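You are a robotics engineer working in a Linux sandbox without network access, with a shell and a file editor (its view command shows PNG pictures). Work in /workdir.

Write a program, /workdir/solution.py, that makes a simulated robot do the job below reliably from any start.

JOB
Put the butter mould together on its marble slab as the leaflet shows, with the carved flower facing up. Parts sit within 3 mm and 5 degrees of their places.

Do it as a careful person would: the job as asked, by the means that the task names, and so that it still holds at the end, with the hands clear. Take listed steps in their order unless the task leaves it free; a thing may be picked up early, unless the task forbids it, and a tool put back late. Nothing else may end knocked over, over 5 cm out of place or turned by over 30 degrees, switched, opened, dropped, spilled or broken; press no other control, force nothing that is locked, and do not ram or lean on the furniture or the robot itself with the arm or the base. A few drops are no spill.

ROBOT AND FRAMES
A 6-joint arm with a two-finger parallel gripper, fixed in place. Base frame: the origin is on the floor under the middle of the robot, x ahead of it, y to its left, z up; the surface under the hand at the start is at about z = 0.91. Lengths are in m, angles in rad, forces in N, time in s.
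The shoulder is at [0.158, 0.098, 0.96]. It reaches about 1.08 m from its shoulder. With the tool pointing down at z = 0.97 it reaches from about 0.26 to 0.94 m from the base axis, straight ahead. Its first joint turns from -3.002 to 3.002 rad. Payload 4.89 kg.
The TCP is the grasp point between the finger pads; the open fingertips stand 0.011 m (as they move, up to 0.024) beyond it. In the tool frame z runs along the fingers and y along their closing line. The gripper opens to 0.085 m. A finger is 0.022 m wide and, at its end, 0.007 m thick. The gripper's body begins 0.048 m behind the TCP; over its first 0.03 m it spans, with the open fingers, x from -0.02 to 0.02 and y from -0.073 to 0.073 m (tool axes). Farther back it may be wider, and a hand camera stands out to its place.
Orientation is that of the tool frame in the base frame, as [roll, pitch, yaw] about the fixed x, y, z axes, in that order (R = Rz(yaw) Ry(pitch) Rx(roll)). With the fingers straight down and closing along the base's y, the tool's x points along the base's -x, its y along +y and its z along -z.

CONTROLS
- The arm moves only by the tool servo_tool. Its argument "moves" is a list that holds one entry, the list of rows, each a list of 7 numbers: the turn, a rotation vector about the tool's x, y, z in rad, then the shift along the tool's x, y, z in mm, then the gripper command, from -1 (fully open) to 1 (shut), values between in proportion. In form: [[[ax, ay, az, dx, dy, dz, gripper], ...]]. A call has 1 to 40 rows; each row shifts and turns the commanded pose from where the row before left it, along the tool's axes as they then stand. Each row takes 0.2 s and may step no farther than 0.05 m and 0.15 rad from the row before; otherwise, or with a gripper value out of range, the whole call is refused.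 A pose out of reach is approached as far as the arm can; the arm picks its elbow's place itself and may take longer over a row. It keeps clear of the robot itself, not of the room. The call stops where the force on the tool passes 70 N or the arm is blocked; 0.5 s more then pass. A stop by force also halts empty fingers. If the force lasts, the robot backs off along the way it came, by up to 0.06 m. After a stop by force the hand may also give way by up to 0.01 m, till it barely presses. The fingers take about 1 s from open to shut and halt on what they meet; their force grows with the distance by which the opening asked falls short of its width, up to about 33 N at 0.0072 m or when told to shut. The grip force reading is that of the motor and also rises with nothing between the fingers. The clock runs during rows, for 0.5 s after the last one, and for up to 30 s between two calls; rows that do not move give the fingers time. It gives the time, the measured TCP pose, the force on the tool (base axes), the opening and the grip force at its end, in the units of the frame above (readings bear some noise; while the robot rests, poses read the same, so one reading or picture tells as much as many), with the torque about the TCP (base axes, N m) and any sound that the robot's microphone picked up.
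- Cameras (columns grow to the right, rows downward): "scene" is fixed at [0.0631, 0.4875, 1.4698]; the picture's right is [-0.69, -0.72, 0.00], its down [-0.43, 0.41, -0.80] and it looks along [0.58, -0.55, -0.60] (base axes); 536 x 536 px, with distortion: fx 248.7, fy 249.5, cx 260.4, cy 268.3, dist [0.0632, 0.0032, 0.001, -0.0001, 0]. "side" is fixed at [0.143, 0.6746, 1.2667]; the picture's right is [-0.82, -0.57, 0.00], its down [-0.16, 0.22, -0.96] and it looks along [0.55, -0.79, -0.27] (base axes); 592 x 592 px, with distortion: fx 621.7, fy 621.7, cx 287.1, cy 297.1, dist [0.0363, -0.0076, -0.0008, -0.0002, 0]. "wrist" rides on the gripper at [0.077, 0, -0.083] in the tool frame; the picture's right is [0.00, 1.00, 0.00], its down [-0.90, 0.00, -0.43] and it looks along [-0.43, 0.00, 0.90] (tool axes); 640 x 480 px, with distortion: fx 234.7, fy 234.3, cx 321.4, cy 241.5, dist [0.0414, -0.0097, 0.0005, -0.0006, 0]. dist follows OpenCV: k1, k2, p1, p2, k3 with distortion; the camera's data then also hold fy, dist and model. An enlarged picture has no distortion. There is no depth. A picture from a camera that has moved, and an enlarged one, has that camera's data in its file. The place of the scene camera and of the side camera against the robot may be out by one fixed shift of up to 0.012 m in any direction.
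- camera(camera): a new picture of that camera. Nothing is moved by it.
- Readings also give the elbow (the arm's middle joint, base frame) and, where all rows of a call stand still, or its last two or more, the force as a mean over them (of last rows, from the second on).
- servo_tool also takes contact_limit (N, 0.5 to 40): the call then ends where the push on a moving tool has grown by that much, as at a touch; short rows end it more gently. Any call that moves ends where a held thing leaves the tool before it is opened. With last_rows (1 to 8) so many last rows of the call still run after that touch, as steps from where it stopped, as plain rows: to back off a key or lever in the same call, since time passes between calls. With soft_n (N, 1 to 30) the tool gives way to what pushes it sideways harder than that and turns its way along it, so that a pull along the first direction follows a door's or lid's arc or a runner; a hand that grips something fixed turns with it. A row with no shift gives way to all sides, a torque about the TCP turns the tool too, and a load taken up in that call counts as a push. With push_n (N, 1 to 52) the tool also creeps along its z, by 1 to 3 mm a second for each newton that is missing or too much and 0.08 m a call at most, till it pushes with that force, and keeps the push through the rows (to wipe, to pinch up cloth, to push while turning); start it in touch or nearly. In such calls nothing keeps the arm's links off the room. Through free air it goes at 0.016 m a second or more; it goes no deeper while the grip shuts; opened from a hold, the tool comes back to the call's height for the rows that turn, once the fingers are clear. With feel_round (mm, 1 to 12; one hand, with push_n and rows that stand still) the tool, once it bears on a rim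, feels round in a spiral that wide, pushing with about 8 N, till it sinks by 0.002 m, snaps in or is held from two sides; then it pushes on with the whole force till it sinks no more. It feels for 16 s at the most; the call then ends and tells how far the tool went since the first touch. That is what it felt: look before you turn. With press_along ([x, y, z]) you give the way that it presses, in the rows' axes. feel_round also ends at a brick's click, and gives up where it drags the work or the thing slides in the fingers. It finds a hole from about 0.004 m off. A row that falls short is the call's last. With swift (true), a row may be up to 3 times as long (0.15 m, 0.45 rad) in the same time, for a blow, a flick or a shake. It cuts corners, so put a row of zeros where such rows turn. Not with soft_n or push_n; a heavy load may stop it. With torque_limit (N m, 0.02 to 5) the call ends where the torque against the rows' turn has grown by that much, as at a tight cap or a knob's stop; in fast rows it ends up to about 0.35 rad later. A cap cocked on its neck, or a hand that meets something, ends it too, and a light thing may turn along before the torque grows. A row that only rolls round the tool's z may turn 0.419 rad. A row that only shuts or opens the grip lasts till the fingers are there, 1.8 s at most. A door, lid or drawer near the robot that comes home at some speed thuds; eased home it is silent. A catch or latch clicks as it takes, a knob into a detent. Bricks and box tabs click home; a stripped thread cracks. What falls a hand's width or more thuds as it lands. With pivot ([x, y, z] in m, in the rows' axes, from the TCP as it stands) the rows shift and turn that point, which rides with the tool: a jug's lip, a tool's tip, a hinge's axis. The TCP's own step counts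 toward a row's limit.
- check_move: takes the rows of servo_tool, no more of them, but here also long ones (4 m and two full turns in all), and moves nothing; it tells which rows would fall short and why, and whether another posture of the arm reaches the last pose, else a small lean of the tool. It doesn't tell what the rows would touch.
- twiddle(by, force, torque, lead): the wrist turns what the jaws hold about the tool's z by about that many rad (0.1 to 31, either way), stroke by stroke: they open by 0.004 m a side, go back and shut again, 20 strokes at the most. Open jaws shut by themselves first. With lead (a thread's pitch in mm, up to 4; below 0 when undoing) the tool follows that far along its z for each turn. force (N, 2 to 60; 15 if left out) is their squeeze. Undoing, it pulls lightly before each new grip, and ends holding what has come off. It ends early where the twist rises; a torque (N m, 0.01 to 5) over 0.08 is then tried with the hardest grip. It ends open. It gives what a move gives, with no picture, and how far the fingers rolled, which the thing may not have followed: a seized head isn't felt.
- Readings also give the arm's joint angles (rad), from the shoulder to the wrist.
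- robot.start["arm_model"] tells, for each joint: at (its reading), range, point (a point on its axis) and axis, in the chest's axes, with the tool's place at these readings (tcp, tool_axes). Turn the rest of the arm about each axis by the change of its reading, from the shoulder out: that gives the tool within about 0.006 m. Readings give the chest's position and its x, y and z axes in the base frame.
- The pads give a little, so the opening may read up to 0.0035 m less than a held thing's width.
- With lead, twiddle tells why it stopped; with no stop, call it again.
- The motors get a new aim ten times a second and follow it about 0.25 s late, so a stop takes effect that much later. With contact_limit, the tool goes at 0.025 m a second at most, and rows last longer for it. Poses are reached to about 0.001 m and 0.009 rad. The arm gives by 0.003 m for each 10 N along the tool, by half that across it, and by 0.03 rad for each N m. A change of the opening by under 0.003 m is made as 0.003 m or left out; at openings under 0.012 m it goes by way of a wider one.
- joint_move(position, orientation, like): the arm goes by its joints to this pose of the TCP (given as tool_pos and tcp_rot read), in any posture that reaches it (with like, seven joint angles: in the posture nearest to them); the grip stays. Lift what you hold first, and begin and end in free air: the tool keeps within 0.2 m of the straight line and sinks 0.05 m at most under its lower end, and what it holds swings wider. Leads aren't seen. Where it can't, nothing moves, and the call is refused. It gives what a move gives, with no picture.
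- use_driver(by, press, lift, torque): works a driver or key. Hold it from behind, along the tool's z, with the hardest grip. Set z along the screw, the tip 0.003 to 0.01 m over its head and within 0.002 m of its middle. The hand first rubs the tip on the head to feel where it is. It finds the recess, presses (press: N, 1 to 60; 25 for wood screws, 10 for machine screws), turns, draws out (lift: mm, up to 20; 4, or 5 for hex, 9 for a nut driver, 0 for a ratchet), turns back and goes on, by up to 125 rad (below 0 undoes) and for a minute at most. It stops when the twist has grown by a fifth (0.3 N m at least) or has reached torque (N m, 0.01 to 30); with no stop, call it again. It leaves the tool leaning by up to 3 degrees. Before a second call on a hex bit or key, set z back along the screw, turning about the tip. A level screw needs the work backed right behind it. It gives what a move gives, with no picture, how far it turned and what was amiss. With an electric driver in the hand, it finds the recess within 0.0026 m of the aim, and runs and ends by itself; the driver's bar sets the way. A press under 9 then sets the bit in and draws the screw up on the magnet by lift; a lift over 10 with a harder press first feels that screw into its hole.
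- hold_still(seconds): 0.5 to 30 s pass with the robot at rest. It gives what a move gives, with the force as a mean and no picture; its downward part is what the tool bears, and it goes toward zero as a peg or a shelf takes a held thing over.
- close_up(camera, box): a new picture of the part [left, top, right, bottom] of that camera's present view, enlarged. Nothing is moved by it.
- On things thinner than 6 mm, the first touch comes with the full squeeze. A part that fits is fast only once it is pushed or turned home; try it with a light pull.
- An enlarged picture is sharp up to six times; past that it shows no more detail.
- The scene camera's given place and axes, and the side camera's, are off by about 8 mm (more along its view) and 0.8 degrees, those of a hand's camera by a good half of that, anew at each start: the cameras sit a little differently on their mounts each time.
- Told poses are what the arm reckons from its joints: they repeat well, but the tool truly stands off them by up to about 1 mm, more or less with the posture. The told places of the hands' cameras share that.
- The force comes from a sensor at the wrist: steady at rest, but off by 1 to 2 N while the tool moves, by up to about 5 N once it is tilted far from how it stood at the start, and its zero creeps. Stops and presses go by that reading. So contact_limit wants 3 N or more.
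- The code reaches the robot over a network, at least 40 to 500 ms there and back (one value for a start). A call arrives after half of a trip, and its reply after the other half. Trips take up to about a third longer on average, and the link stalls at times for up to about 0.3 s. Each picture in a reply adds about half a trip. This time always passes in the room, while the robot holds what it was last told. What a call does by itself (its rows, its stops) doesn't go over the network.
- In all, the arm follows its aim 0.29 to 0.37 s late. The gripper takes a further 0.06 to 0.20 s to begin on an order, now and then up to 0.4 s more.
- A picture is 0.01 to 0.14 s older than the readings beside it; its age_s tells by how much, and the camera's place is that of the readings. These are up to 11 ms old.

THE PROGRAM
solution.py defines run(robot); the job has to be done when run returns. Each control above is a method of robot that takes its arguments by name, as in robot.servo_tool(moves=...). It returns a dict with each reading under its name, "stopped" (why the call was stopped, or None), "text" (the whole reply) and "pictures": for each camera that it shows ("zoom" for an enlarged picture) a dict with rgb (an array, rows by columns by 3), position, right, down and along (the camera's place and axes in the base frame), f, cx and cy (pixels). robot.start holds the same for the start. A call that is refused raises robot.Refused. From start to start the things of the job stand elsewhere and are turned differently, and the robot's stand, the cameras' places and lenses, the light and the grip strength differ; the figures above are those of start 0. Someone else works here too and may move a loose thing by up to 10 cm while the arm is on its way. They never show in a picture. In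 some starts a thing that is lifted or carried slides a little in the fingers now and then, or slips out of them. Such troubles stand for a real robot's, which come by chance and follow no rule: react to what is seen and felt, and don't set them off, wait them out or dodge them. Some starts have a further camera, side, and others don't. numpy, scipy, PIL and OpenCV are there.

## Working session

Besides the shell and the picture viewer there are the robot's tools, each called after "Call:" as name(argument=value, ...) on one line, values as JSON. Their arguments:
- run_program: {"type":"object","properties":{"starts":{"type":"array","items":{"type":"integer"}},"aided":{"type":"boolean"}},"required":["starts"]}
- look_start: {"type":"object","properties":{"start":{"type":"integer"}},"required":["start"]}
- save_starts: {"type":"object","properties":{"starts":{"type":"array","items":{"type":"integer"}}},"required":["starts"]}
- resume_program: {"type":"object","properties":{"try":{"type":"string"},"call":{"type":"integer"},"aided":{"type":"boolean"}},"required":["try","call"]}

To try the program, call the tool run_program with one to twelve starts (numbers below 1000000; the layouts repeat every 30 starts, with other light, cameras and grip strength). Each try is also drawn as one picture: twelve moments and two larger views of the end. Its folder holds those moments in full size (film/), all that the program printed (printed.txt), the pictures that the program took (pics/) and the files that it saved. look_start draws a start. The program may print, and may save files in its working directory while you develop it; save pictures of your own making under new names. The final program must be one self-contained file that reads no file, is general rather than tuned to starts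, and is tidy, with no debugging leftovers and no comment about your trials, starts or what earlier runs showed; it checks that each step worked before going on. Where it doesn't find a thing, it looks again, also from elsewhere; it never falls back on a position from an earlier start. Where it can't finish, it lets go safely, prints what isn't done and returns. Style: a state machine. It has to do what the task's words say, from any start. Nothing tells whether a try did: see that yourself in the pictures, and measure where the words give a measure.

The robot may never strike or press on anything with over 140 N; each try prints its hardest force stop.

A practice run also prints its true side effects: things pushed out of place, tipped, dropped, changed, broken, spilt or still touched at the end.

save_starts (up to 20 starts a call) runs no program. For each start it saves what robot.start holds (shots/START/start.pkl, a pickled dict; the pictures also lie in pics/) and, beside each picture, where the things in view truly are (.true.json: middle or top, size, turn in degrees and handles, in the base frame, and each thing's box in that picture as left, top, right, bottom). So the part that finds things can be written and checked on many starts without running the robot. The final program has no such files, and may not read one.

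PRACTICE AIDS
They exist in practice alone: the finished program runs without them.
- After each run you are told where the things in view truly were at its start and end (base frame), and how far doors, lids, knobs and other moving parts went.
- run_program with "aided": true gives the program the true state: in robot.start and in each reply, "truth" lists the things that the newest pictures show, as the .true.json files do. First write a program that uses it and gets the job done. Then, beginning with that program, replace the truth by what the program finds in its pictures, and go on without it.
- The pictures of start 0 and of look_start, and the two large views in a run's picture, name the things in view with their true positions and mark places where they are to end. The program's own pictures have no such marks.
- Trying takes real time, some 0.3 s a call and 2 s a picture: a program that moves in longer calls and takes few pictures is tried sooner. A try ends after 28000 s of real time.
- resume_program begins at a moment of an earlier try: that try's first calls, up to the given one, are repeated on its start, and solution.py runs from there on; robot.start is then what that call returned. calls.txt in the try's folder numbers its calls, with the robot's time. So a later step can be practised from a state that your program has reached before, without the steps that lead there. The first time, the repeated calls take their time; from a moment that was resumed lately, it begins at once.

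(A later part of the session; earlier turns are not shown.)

View /workdir/v/a.png

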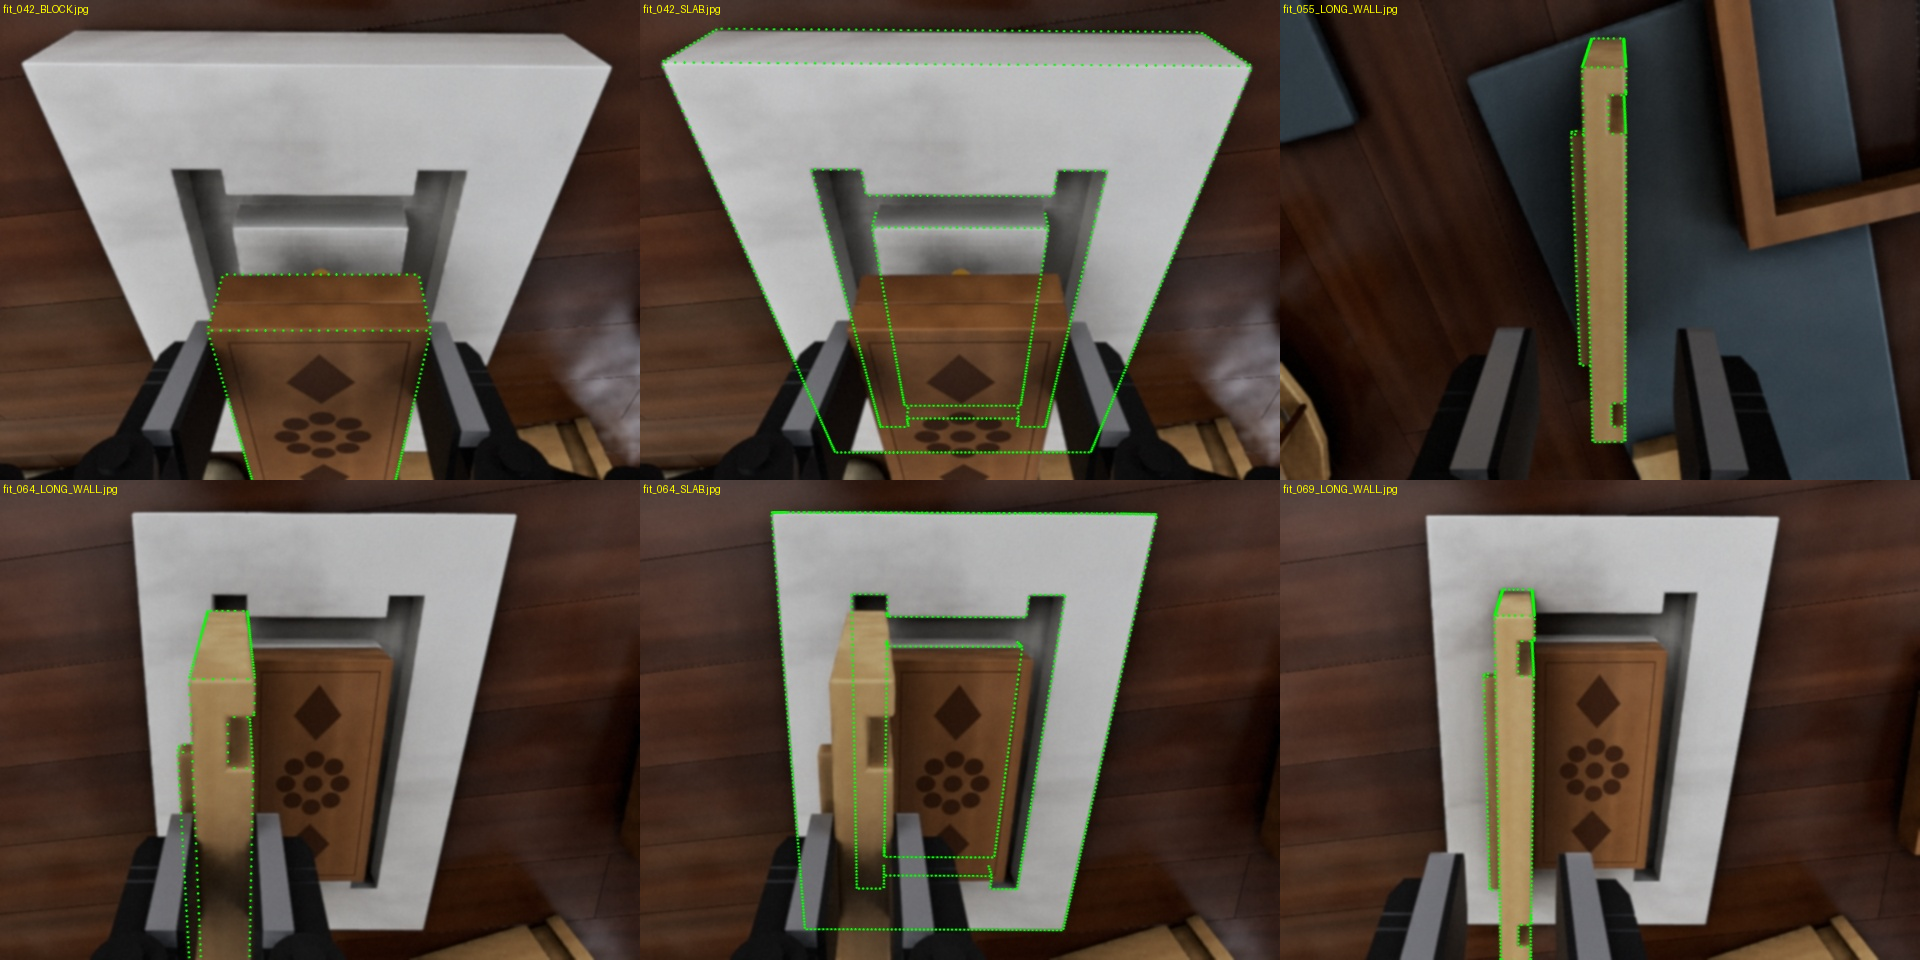

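```bash
cd /workdir && ls && wc -l src/*.py && cat mk.sh && cat src/a_base.py src/b_shapes.py src/c_arm.py
```

```text
dev.py
mk.sh
mont.py
pics
runs
shots
solution.py
src
start0
t1.py
t10.py
t2.py
t3.py
t4.py
t5.py
t6.py
t7.py
t8.py
t9.py
tools_list.py
v
   56 src/a_base.py
   76 src/b_shapes.py
  119 src/c_arm.py
  196 src/d_vision.py
  167 src/e_find.py
  186 src/f_plan.py
  303 src/g_job.py
   98 src/vis0.py
   65 src/x_debug.py
   28 src/x_inspect.py
   27 src/x_survey.py
   38 src/xlib.py
 1359 total
#!/bin/bash
cd /workdir; cat src/[a-g]_*.py $@ > solution.py; python3 -c "import ast;ast.parse(open('/workdir/solution.py').read())" && wc -l solution.py
import collections
import functools
import itertools

import cv2
import numpy as np
from scipy import ndimage
from scipy.optimize import least_squares
from scipy.spatial.transform import Rotation

MM = 0.001
DEG = np.pi / 180
X, Y, Z = np.eye(3)
inv = np.linalg.inv
norm = np.linalg.norm


# ---------------------------------------------------------------- poses (4 x 4 matrices)

def pose(place=(0, 0, 0), axes=np.eye(3)):
    T = np.eye(4)
    T[:3, :3], T[:3, 3] = axes, place
    return T


def shift(vector):
    return pose(vector)


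def turn(vector):
    return pose(axes=cv2.Rodrigues(np.asarray(vector, float))[0])


def from_six(six):
    return shift(six[:3]) @ turn(six[3:6])


def to_six(T):
    return np.r_[T[:3, 3], Rotation.from_matrix(T[:3, :3]).as_rotvec()]


def apply(T, points):
    return points @ T[:3, :3].T + T[:3, 3]


def apart(A, B):
    """Distance and angle between two poses."""
    six = to_six(inv(A) @ B)
    return norm(six[:3]), norm(six[3:])


def blend(A, B, share):
    return A @ from_six(share * to_six(inv(A) @ B))


DOWN = turn(np.pi * Y)


# ---------------------------------------------------------------- shapes

def mirrored(box, *axes):
    """A box (x from, x to, y from, y to, z from, z to, in mm) and its mirror images."""
    boxes = [np.array(box, float).reshape(3, 2)]
    for axis in axes:
        boxes += [b * (1 - 2 * np.eye(3)[axis])[:, None] for b in boxes]
    return [b.ravel() for b in boxes]


class Shape:
    """A union of boxes, with points along its outer edges. Round bits get boxes, but no sharp edges."""

    def __init__(self, boxes, round_bits=(), spacing=2):
        corners = np.array([*boxes, *round_bits], float).reshape(-1, 3, 2) * MM
        self.low, self.high = corners.min(2), corners.max(2)
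        self.size = self.high.max(0) - self.low.min(0)
        self.middle = (self.high.max(0) + self.low.min(0)) / 2
        rows = []
        for index, (low, high) in enumerate(zip(self.low, self.high)):
            for along, a, b in ((X, Y, Z), (Y, Z, X), (Z, X, Y)):
                count = max(2, round((high - low) @ along / (spacing * MM)))
                shares = (np.arange(count)[:, None] + 0.5) / count - 0.5
                for u, v in ((a, b), (a, -b), (-a, b), (-a, -b)):
                    points = (low + high) / 2 + (high - low) * (shares * along + (u + v) / 2)
                    outer = np.all([self.distance(points + 1e-5 * d) > 0 for d in (u - v, v - u, u + v)], 0)
                    rows += [np.r_[p, along, u, v, index < len(boxes)] for p in points[outer]]
        rows = np.array(rows)
        self.skin = rows[:, :3]
        self.points, self.tangents, self.faces_a, self.faces_b = np.split(rows[rows[:, 12] > 0, :12], 4, 1)

    def distance(self, points):
        """Signed distance from the shape."""
        gap = np.maximum(self.low - points[:, None], points[:, None] - self.high)
        return (norm(np.maximum(gap, 0), axis=2) + np.minimum(gap.max(2), 0)).min(1)

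    def hides(self, points, eye):
        ray = (eye - points + 1e-12)[:, None]
        a, b = (self.low - points[:, None]) / ray, (self.high - points[:, None]) / ray
        enter, leave = np.minimum(a, b).max(2), np.maximum(a, b).min(2)
        return ((enter < leave) & (leave > 0) & (enter < 1)).any(1)


def fingertip(opening):
    """How far the fingertips stand beyond the TCP."""
    return np.sqrt(0.0575 ** 2 - (opening / 2 - 0.0057) ** 2) - 0.033


@functools.lru_cache(None)
def gripper(opening_mm):
    """The hand in the tool frame."""
    half, tip = opening_mm / 2, fingertip(opening_mm * MM) / MM
    boxes = [(-19.5, 19.5, -22, 22, -62, -48), (-19.5, 19.5, -43, 43, -100, -62), (-38, 38, -38, 38, -290, -100),
             (-55, -30, -16, 16, -122, -82), (38, 98, -15, 15, -128, -83)]
    boxes += mirrored((-11, 11, half, half + 7, tip - 6, tip), 1)
    boxes += mirrored((-11, 11, half, half + 13.5, tip - 37, tip - 6), 1)
    boxes += mirrored((-14, 14, half + 1, half + 31, tip - 55, tip - 37), 1)
    links = (((half + 8, tip - 52), (13, -70)), ((half + 26, tip - 55), (58 + half / 10, -64 - half / 2)))
    for start, end in links:
        for y, z in np.linspace(start, end, 4):
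            boxes += mirrored((-19.5, 19.5, y - 7, y + 7, z - 7, z + 7), 1)
    return Shape(boxes, spacing=7)


GROOVE = 8
SLAB = Shape([(-95, 95, -65, 65, -28, -GROOVE), (-49.5, 49.5, -25.5, 25.5, -GROOVE, 0),
              *mirrored((-95, 95, 38.5, 65, -GROOVE, 0), 1), *mirrored((68.5, 95, -38.5, 38.5, -GROOVE, 0), 0),
              *mirrored((60.5, 68.5, -25.5, 25.5, -GROOVE, 0), 0)], mirrored((27, 33, -3, 3, 0, 8), 0))
BLOCK = Shape([(-49, 49, -25, 25, 0, 18)])
LONG_WALL = Shape([(-68, 68, -1, 6, 0, 66), (-49.5, 49.5, -6, -1, 0, 66), *mirrored((60.5, 68, -6, -1, 0, 66), 0),
                   (-45, 45, 6, 11, 46, 50)])
SHORT_WALL = Shape([(-30.5, 30.5, -5, 5, 0, 66)])
COLLAR = Shape([*mirrored((-81, 81, 39, 51, 0, 16), 1), *mirrored((69, 81, -39, 39, 0, 16), 0)])
PRESSER = Shape([(-48.5, 48.5, -24.5, 24.5, 0, 12)], [(-9, 9, -9, 9, 12, 60), (-17, 17, -17, 17, 60, 84)])


# ---------------------------------------------------------------- the arm

class Trouble(Exception):
    """A step did not work out; the state machine decides how to go on."""


class Kinematics:
    """The arm's joints, from the model that the robot gives."""

    MARGINS = np.array([0.1, 0.1, 0.3, 0.15, 0.1, 0.1])

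    def __init__(self, start):
        model = start["arm_model"]
        self.used = norm(model["axis"], axis=1) > 0.5
        self.axes, self.points, self.zero, self.limits = (
            np.array(model[key])[self.used] for key in ("axis", "point", "at", "range"))
        self.chest = pose(start["chest position"], np.transpose(start["chest axes"]))
        self.tool = pose(model["tcp"], Rotation.from_matrix(np.transpose(model["tool_axes"])).as_matrix())

    def forward(self, joints):
        """The tool's pose, and each joint's axis and a point on it."""
        T, axes, points = self.chest, [], []
        for axis, point, angle in zip(self.axes, self.points, joints - self.zero):
            axes.append(T[:3, :3] @ axis)
            points.append(apply(T, point))
            T = T @ shift(point) @ turn(axis * angle) @ shift(-point)
        return T @ self.tool, np.array(axes), np.array(points)

    def solve(self, goal, joints):
        """Joint angles for a tool pose, well inside their ranges, or None."""
        joints = joints.copy()
        for _ in range(40):
            T, axes, points = self.forward(joints)
            error = np.r_[goal[:3, 3] - T[:3, 3], to_six(goal @ inv(T))[3:]]
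            if norm(error) < 2e-4:
                joints[-1] = (joints[-1] + np.pi) % (2 * np.pi) - np.pi
                room = np.minimum(joints - self.limits[:, 0], self.limits[:, 1] - joints)
                return joints if (room > self.MARGINS).all() and np.sin(joints[4]) > 0.35 else None
            J = np.c_[np.cross(axes, T[:3, 3] - points), axes].T
            step = np.linalg.solve(J.T @ J + 1e-4 * np.eye(6), J.T @ error)
            joints += step / max(1, np.abs(step[:-1]).max() / 0.3)
        return None


class Arm:
    """Moves the tool along lists of poses and keeps the newest readings."""

    def __init__(self, robot):
        self.robot = robot
        self.kinematics = Kinematics(robot.start)
        self.note(robot.start)
        self.aim = self.pose
        self.opening = self.width

    def note(self, reply):
        self.reply = reply
        self.pose = pose(reply["tool_pos"], Rotation.from_euler("xyz", reply["tcp_rot"]).as_matrix())
        self.joints = np.array(reply["joint angles"])[self.kinematics.used]
        self.width = reply["width"]
        self.force = np.array(reply.get("mean force", reply["wrist_force"]))

    def follow(self, poses, **options):
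        """Runs one row for each pose; tells whether all of them ran."""
        grip = float(np.clip(1 - 2 * self.opening / 0.085, -1, 1))
        for first in range(0, len(poses), 40):
            rows = []
            for T in poses[first:first + 40]:
                six = to_six(inv(self.aim) @ T)
                rows.append([*six[3:].tolist(), *(six[:3] / MM).tolist(), grip])
                self.aim = T
            self.note(self.robot.servo_tool(moves=[rows], **options))
            if self.reply["stopped"] or "out of reach" in self.reply["text"]:
                self.aim = self.pose
                return False
        return True

    @staticmethod
    def line(start, goal, step):
        distance, angle = apart(start, goal)
        count = int(max(distance / step, angle / 0.12)) + 1
        return [blend(start, goal, (k + 1) / count) for k in range(count)]

    def slide(self, goal, step=0.02, **options):
        return self.follow(self.line(self.aim, goal, step) + [goal], **options)

    def sweep(self, start, start_joints, goal, goal_joints, step):
        """Poses along a straight line, turned the way that the joints' ranges allow."""
        distance = norm(goal[:3, 3] - start[:3, 3])
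        count = int(1.3 * max(distance / step, np.abs(goal_joints - start_joints).sum() / 0.2)) + 2
        shares = np.linspace(0, 1, count + 1)
        shares = 0.5 * shares + 0.25 * (1 - np.cos(np.pi * shares))
        turned = [self.kinematics.forward(start_joints + s * (goal_joints - start_joints))[0] for s in shares]
        first, last = inv(turned[0]) @ start, inv(turned[-1]) @ goal
        return [pose((1 - s) * start[:3, 3] + s * goal[:3, 3], (T @ blend(first, last, s))[:3, :3])
                for s, T in zip(shares[1:], turned[1:])]

    def path(self, corners, step):
        """Poses from the present aim through some corners, or None if one of these is out of reach."""
        poses, joints = [self.aim], self.joints
        for corner in corners:
            reached = self.kinematics.solve(corner, joints)
            if reached is None:
                return None
            if max(apart(poses[-1], corner)) > 1e-3:
                poses += self.sweep(poses[-1], joints, corner, reached, step)
            joints = reached
        return poses[1:] + [corners[-1]]

    def swing(self, corners, step=0.04):
        poses = [self.aim]
        for T in self.path(corners, step):
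            poses += self.line(poses[-1], T, 0.045)
        return self.follow(poses[1:])

    def set_fingers(self, opening, rows=3):
        self.opening = opening
        self.follow([self.aim] * rows)
```

```bash
cd /workdir && cat src/d_vision.py src/e_find.py
```

```text
# ---------------------------------------------------------------- pictures and pose fitting

COUNTER = 0.91
BOARD, RAILS = 10 * MM, 27 * MM  # tops of the boards, and of the rails that hide a standing wall's foot
WHITE = 210.0
Fit = collections.namedtuple("Fit", "pose share evidence")


def camera_pose(picture):
    axes = np.transpose([picture["right"], picture["down"], picture["along"]])
    return pose(picture["position"], Rotation.from_matrix(axes).as_matrix())


class Mount:
    """Where the hand camera sits on the tool, as told and how far it truly is off that, and its white."""

    def __init__(self, told):
        self.told, self.error, self.white = told, np.eye(4), np.full(3, WHITE)

    def balance(self, views):
        colours = np.concatenate([view.rgb[::2, ::2][view.free[::2, ::2] > 0] for view in views])
        bright = whiteness(colours) > np.percentile(whiteness(colours), 99)
        self.white = self.white * np.median(colours[bright], 0) / WHITE


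class View:
    """A picture of the hand camera without distortion, with a mask of what the hand leaves free."""

    def __init__(self, picture, mount, width):
        self.mount, self.told = mount, camera_pose(picture)
        self.focal = np.array([picture["f"], picture.get("fy", picture["f"])])
        self.centre = np.array([picture["cx"], picture["cy"]])
        rgb = (picture["rgb"] * (WHITE / mount.white)).astype(np.float32)
        valid = np.ones(rgb.shape[:2], np.float32)
        if "dist" in picture:
            K = np.vstack([np.c_[np.diag(self.focal), self.centre], Z])
            rgb, valid = (cv2.undistort(image, K, np.array(picture["dist"], float)) for image in (rgb, valid))
        self.rgb = cv2.GaussianBlur(rgb, (0, 0), 0.7)
        hand = self.cover(gripper(round(width / MM)), self.tool)
        self.free = cv2.erode(((valid > 0.99) & ~hand).astype(np.uint8), np.ones((5, 5), np.uint8))

    @property
    def pose(self):
        return self.told @ self.mount.error

    @property
    def tool(self):
        return self.told @ inv(self.mount.told)

    def cover(self, shape, T):
        """The pixels that a shape takes up."""
        mask = np.zeros(self.rgb.shape[:2], np.uint8)
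        for low, high in zip(shape.low, shape.high):
            corners = apply(inv(self.pose) @ T, np.array(list(itertools.product(*zip(low, high)))))
            if corners[:, 2].min() > 0.01:
                cv2.fillConvexPoly(mask, cv2.convexHull(self.pixels(corners).astype(np.int32)), 1)
        return mask > 0

    def pixels(self, points):
        """Pixels of points in the camera's frame."""
        return points[..., :2] / np.maximum(points[..., 2:], 0.005) * self.focal + self.centre

    def project(self, points):
        return self.pixels(apply(inv(self.pose), points))

    @staticmethod
    def sample(image, pixels):
        pixels = np.atleast_3d(pixels).astype(np.float32) if pixels.ndim == 3 else pixels[None].astype(np.float32)
        return cv2.remap(image, pixels[..., 0], pixels[..., 1], cv2.INTER_LINEAR)


def woodiness(rgb):
    return rgb[..., 0] + 0.3 * rgb[..., 1] - 1.3 * rgb[..., 2]


def whiteness(rgb):
    return rgb.min(-1)


class Edges:
    """Where a shape's edges show in a picture, looked for near where a pose puts them."""

    def __init__(self, view, shape, T, reach, others=(), rough=False):
        self.view, self.count = view, 0
        to_camera, eye = inv(view.pose) @ T, apply(inv(T), view.pose[:3, 3])
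        outward = shape.faces_a + shape.faces_b
        rays = eye - shape.points
        outline = (rays * shape.faces_a).sum(1) * (rays * shape.faces_b).sum(1) < 0
        if shape is SLAB:
            outline |= shape.points[:, 2] > -1e-6
        seen = ~shape.hides(shape.points + 1e-4 * outward, eye) & (outline | (not rough))
        if shape in (LONG_WALL, SHORT_WALL) and apply(T, shape.middle)[2] > COUNTER + RAILS:
            seen &= apply(T, shape.points)[:, 2] > COUNTER + RAILS
        for other, place in others:
            between = inv(place) @ T
            seen[seen] = ~other.hides(apply(between, (shape.points + 3e-4 * outward)[seen]), apply(between, eye))
        pixels = view.pixels(apply(to_camera, shape.points))
        along = view.pixels(apply(to_camera, shape.points + 1e-4 * shape.tangents)) - pixels
        length = norm(along, axis=1) + 1e-12
        along /= length[:, None]
        normals = np.c_[-along[:, 1], along[:, 0]]
        out = view.pixels(apply(to_camera, shape.points + 1e-4 * outward)) - pixels
        normals *= np.where((out * normals).sum(1) < 0, -1, 1)[:, None]
        self.scale = view.focal[0] / norm(eye - shape.middle)
        reach = max(2.0, reach * self.scale)
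        for side in (-2, 2):
            seen &= view.sample(view.free, pixels + side * normals)[0] > 0
        self.points, self.outline = shape.points[seen], outline[seen]
        self.normals, pixels, along = normals[seen], pixels[seen], along[seen]
        self.dense = np.minimum(length[seen] * 2 * MM / 1e-4 / 3, 1)
        self.count = len(self.points)
        if not self.count:
            return
        steps = np.arange(-np.ceil(reach) - 1, np.ceil(reach) + 1.1, 0.5)
        across = pixels[:, None] + self.normals[:, None] * steps[None, :, None]
        colours = np.mean([view.sample(view.rgb, across + k * along[:, None]) for k in (-1.5, 0, 1.5)], 0)
        tone = whiteness(colours) if shape is SLAB else woodiness(colours)
        falling = tone[:, :-2] - tone[:, 2:]
        slope = falling if rough else norm(colours[:, 2:] - colours[:, :-2], axis=2)
        slope = slope * (view.sample(view.free, across)[:, 1:-1] > 0)
        steps, rows = steps[2:-2], np.arange(self.count)
        peaks = np.where((slope[:, 1:-1] >= slope[:, :-2]) & (slope[:, 1:-1] >= slope[:, 2:]), slope[:, 1:-1], 0)
        best = np.argmax(peaks * np.exp(-0.5 * (steps / reach) ** 2), 1)
        before, at, after = (slope[rows, best + k] for k in range(3))
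        self.offsets = steps[best] + 0.25 * (before - after) / np.minimum(before - 2 * at + after, -1e-6)
        self.strength = peaks[rows, best]
        self.offsets[self.strength <= 0] = 0
        self.falling = falling[rows, best + 1]
        self.found = pixels + self.normals * self.offsets[:, None]
        self.weights = self.dense * np.clip((self.strength - 3) / 15, 0, 1) * np.where(self.outline, 1, 0.3)

    def misses(self, T):
        """Pixel distances between the edges found and those of a pose."""
        return ((self.view.project(apply(T, self.points)) - self.found) * self.normals).sum(1)

    def hits(self, T):
        """Whether each edge shows where a pose puts it."""
        plain = np.where(self.outline & (self.falling > 3), 1, ramp(self.strength, 6, 16))
        return plain * (np.abs(self.misses(T)) < max(1.2, 0.7 * MM * self.scale))


def descend(groups, misses, size, spread, softness):
    """Robust least squares for a few numbers with a normal prior around zero."""
    weights = np.concatenate([g.weights for g in groups])
    x = np.zeros(size)
    for _ in range(6):
        r = misses(x)
        J = np.transpose([(misses(x + 1e-6 * e) - r) / 1e-6 for e in np.eye(size)])
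        w = weights / (1 + (r / softness) ** 2) / (4 * softness) ** 2
        x -= np.linalg.solve(J.T @ (J * w[:, None]) + np.diag(spread[0] ** -2.0),
                             J.T @ (w * r) + (x + spread[1]) / spread[0] ** 2)
    return x


def fit(shape, guess, views, spread, reach=6 * MM, others=(), frame=None):
    """The pose near a guess that best explains the pictures, and the share of its outline that shows there.

    spread: how far the guess may be off, as shift and turn in a frame (by default the base's axes).
    """
    frame = shift(apply(guess, shape.middle)) if frame is None else frame
    six = np.zeros(6)

    def moved(x):
        return frame @ from_six(x) @ inv(frame) @ guess

    reaches = [reach]
    while reaches[-1] > 1.5 * MM:
        reaches.append(0.6 * reaches[-1])
    for reach in reaches + [1 * MM]:
        groups = [Edges(view, shape, moved(six), reach, others, rough=reach > 1.5 * MM) for view in views]
        groups = [g for g in groups if g.count]
        if not groups:
            return Fit(guess, 0.0, 0.0)
        softness = np.concatenate([np.full(g.count, max(0.5, reach * g.scale / 4)) for g in groups])
        six += descend(groups, lambda x: np.concatenate([g.misses(moved(six + x)) for g in groups]), 6,
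                       (np.array(spread), six), softness)
    T = moved(six)
    hit, dense, outline = (np.concatenate(column) for column in zip(*((g.hits(T), g.dense, g.outline) for g in groups)))
    return Fit(T, (dense * outline) @ hit / (dense @ outline + 10), dense @ (hit - 0.4))


def calibrate(mount, slab, views):
    """Finds the camera's error and the slab's pose from pictures of the slab from several sides."""
    loose = [0.02] * 3 + [0.05] * 3
    seen = [inv(view.pose) @ fit(SLAB, slab, [view], loose, 14 * MM).pose for view in views]
    lever = np.repeat([1, 0.1], 3) / MM

    def misfit(x):
        return np.concatenate([lever * to_six(inv(slab @ from_six(x[6:])) @ view.told @ from_six(x[:6]) @ T)
                               for view, T in zip(views, seen)] + [x[:6] * np.repeat([20, 10], 3)])

    result = least_squares(misfit, np.r_[to_six(mount.error), np.zeros(6)], loss="soft_l1", f_scale=0.3, x_scale=MM)
    mount.error = from_six(result.x[:6])
    return slab @ from_six(result.x[6:]), np.abs(result.fun).max() * MM


# ---------------------------------------------------------------- finding things on the counter

CELL = 2 * MM
GRID = np.stack(np.meshgrid(np.arange(0.24, 1.1, CELL), np.arange(-0.6, 0.56, CELL), 0, indexing="ij"), -1)[:, :, 0]
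UP_X, UP_Y, UP_Z = turn(-np.pi / 2 * Y), turn(-np.pi / 2 * X), np.eye(4)


def ramp(values, low, high):
    return np.clip((values - low) / (high - low), 0, 1)


def marble(rgb):
    return ramp(whiteness(rgb) / WHITE, 0.55, 0.8)


def pale(rgb):
    red, green, blue = cv2.split(rgb)
    return ramp((green - blue) / WHITE, 0.08, 0.18) * ramp(green / (red + 1), 0.7, 0.79)


def brown(rgb):
    red, green, blue = cv2.split(rgb)
    return ramp((green - blue) / WHITE, 0.06, 0.11) * ramp(green / (red + 1), 0.8, 0.75)


LOOKS = {SLAB: (marble, [UP_Z]), BLOCK: (brown, [UP_Z, UP_Y, UP_X]), COLLAR: (brown, [UP_Z]), PRESSER: (pale, [UP_Z]),
         LONG_WALL: (pale, [UP_Z, UP_Y, UP_X]), SHORT_WALL: (pale, [UP_Z, UP_Y, UP_X])}


def from_above(views, images, level):
    """For each cell of the grid at a height: the sum of what the images show there, and how many show it."""
    total = count = 0
    for view, image in zip(views, images):
        pixels = view.project(GRID + level * Z)
        seen = view.sample(view.free, pixels)
        total, count = total + view.sample(image, pixels) * seen, count + seen
    return total, count


def standing(shape, rotation):
    """A shape turned, with its middle over the origin and its foot at height zero."""
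    T = rotation @ shift(-shape.middle)
    return shift(-apply(T, shape.skin)[:, 2].min() * Z) @ T


def candidates(shape, views):
    """Rough poses at which the pictures agree on a top face of the shape's outline and colour, best first."""
    colour, rests = LOOKS[shape]
    images, found = [colour(view.rgb) for view in views], []
    for rest in (standing(shape, rotation) for rotation in rests):
        top = apply(rest, shape.points)[:, 2].max()
        half = int(norm(apply(rest, shape.points)[:, :2], axis=1).max() / CELL) + 5
        patch = np.mgrid[-half:half + 1, -half:half + 1, :1].reshape(3, -1).T * CELL + (top - MM) * Z
        face = (shape.distance(apply(inv(rest), patch)) < 0).reshape(2 * half + 1, -1)
        ring = ndimage.binary_dilation(face, iterations=4) & ~ndimage.binary_dilation(face)
        kernel = (face / face.sum() - ring / ring.sum()).astype(np.float32)
        angles = np.arange(0, 180, 5)
        kernels = [cv2.warpAffine(kernel, cv2.getRotationMatrix2D((half, half), float(a), 1), kernel.shape)
                   for a in angles]
        for floor in (COUNTER, COUNTER + BOARD):
            total, count = from_above(views, images, floor + top)
            layer = ((total / (count + 0.3)) ** 2).astype(np.float32)
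            scores = np.array([cv2.filter2D(layer, -1, k) for k in kernels])
            best = scores.max(0)
            for i, j in np.argwhere((best == ndimage.maximum_filter(best, 11)) & (best > 0.15)):
                yaw = angles[scores[:, i, j].argmax()] * DEG
                found.append((best[i, j], shift(GRID[i, j] + floor * Z) @ turn(yaw * Z) @ rest))
    return sorted(found, key=lambda item: -item[0])


def about(point, rotation):
    return shift(point) @ turn(rotation) @ shift(-np.asarray(point))


LOOKALIKES = {LONG_WALL: [about(0.033 * Z, np.pi * axis) for axis in (X, Y, Z)],
              SHORT_WALL: [about(0.033 * Z, np.pi / 2 * Y)]}
ROUGH = [0.01] * 3 + [0.15] * 3


def identify(shape, guess, views, others, reach):
    """Like fit, but also tries the ways round that look much alike, and sets a nearly level pose level."""
    first = fit(shape, guess, views, ROUGH, reach, others)
    fits = [fit(shape, first.pose @ flip, views, ROUGH, 5 * MM, others) for flip in LOOKALIKES.get(shape, [])]
    best = max([first] + fits, key=lambda f: f.evidence - 70 * (shape is LONG_WALL and f.pose[2, 2] < -0.7))
    tilt = np.cross(best.pose[:3, :3] @ up_axis(best.pose), Z)
    if norm(tilt) < 3 * DEG:
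        level = about(apply(best.pose, shape.middle), tilt) @ best.pose
        return fit(shape, level, views, ROUGH[:3] + [1e-4, 1e-4, 0.1], 2 * MM, others)
    return best


def up_axis(T):
    """A thing's own axis that points up."""
    axis = np.abs(T[2, :3]).argmax()
    return np.eye(3)[axis] * np.sign(T[2, axis])


def gap(shape, T, other, place):
    """The distance between two shapes; below zero they overlap."""
    between = inv(place) @ T
    if norm(apply(between, shape.middle) - other.middle) > (norm(shape.size) + norm(other.size)) / 2 + 0.03:
        return 0.03
    return min(other.distance(apply(between, shape.skin)).min(), shape.distance(apply(inv(between), other.skin)).min())


def search(shape, views, count, others):
    """The poses of up to so many things of a shape that stand clear of those already found."""
    def clear(T, things):
        return all(other.distance(apply(inv(place) @ T, core(shape))).min() > 0 for other, place in things)

    guesses = itertools.islice((T for _, T in candidates(shape, views) if clear(T, others)), 8 * count)
    found = []
    for best in sorted((fit(shape, T, views, ROUGH, 8 * MM, others) for T in guesses), key=lambda f: -f.share):
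        if best.share > 0.45 and len(found) < count and clear(best.pose, [*others, *found]):
            found.append((shape, identify(shape, best.pose, views, others, 4 * MM).pose))
    return [T for _, T in found]


def core(shape):
    """Points a little inside a shape's edges."""
    return shape.points - 4 * MM * (shape.faces_a + shape.faces_b)


class Ground:
    """A map of the counter: where it is bare, where boards lie on it, and where tall things stand."""

    TOP = COUNTER + 0.23

    def __init__(self, views, things):
        kinds = []
        for view in views:
            red, green, blue = cv2.split(view.rgb / WHITE)
            unknown = ~ndimage.binary_dilation(np.any([view.cover(*thing) for thing in things], 0), iterations=4)
            board = (blue > 1.15 * red + 0.01) & (green < 0.55)
            wood = (green < 0.85 * red) & (green - blue < 0.085) & (green < 0.5)
            other = self.closed(unknown & ~board & ~wood & (green > 0.13), 15)
            kinds.append(np.float32([unknown & wood & ~other, unknown & board, unknown & ~other, other]))
        wood, board, low, other = (from_above(views, images, COUNTER)[0] for images in zip(*kinds))
        past = from_above(views, [images[2] for images in kinds], COUNTER + 0.06)[0]
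        board = self.closed(self.opened(board > np.maximum(wood, 0.5), 5), 21)
        self.bare = self.opened(self.closed(wood > 0.5, 5) & ~board, 5)
        tall = self.opened((low + past < 0.5) & (other > 0.5) & ~board, 9) & np.maximum.accumulate(self.bare, 0)
        tall = self.opened(self.closed(tall, 25), 19)
        self.level = COUNTER + BOARD * ndimage.binary_dilation(board, iterations=2)
        self.room = ndimage.distance_transform_edt(~tall) * CELL

    @staticmethod
    def closed(mask, size):
        return ndimage.minimum_filter(ndimage.maximum_filter(mask, size), size)

    @staticmethod
    def opened(mask, size):
        return ndimage.maximum_filter(ndimage.minimum_filter(mask, size), size)

    @staticmethod
    def cells(points):
        index = np.round((points[:, :2] - GRID[0, 0, :2]) / CELL).astype(int)
        return tuple(np.clip(index, 0, np.array(GRID.shape[:2]) - 1).T)

    def height(self, points):
        return points[:, 2] - self.level[self.cells(points)]

    def distance(self, points):
        """How far points are from the tall things."""
        return np.hypot(self.room[self.cells(points)], np.maximum(points[:, 2] - self.TOP, 0))
```

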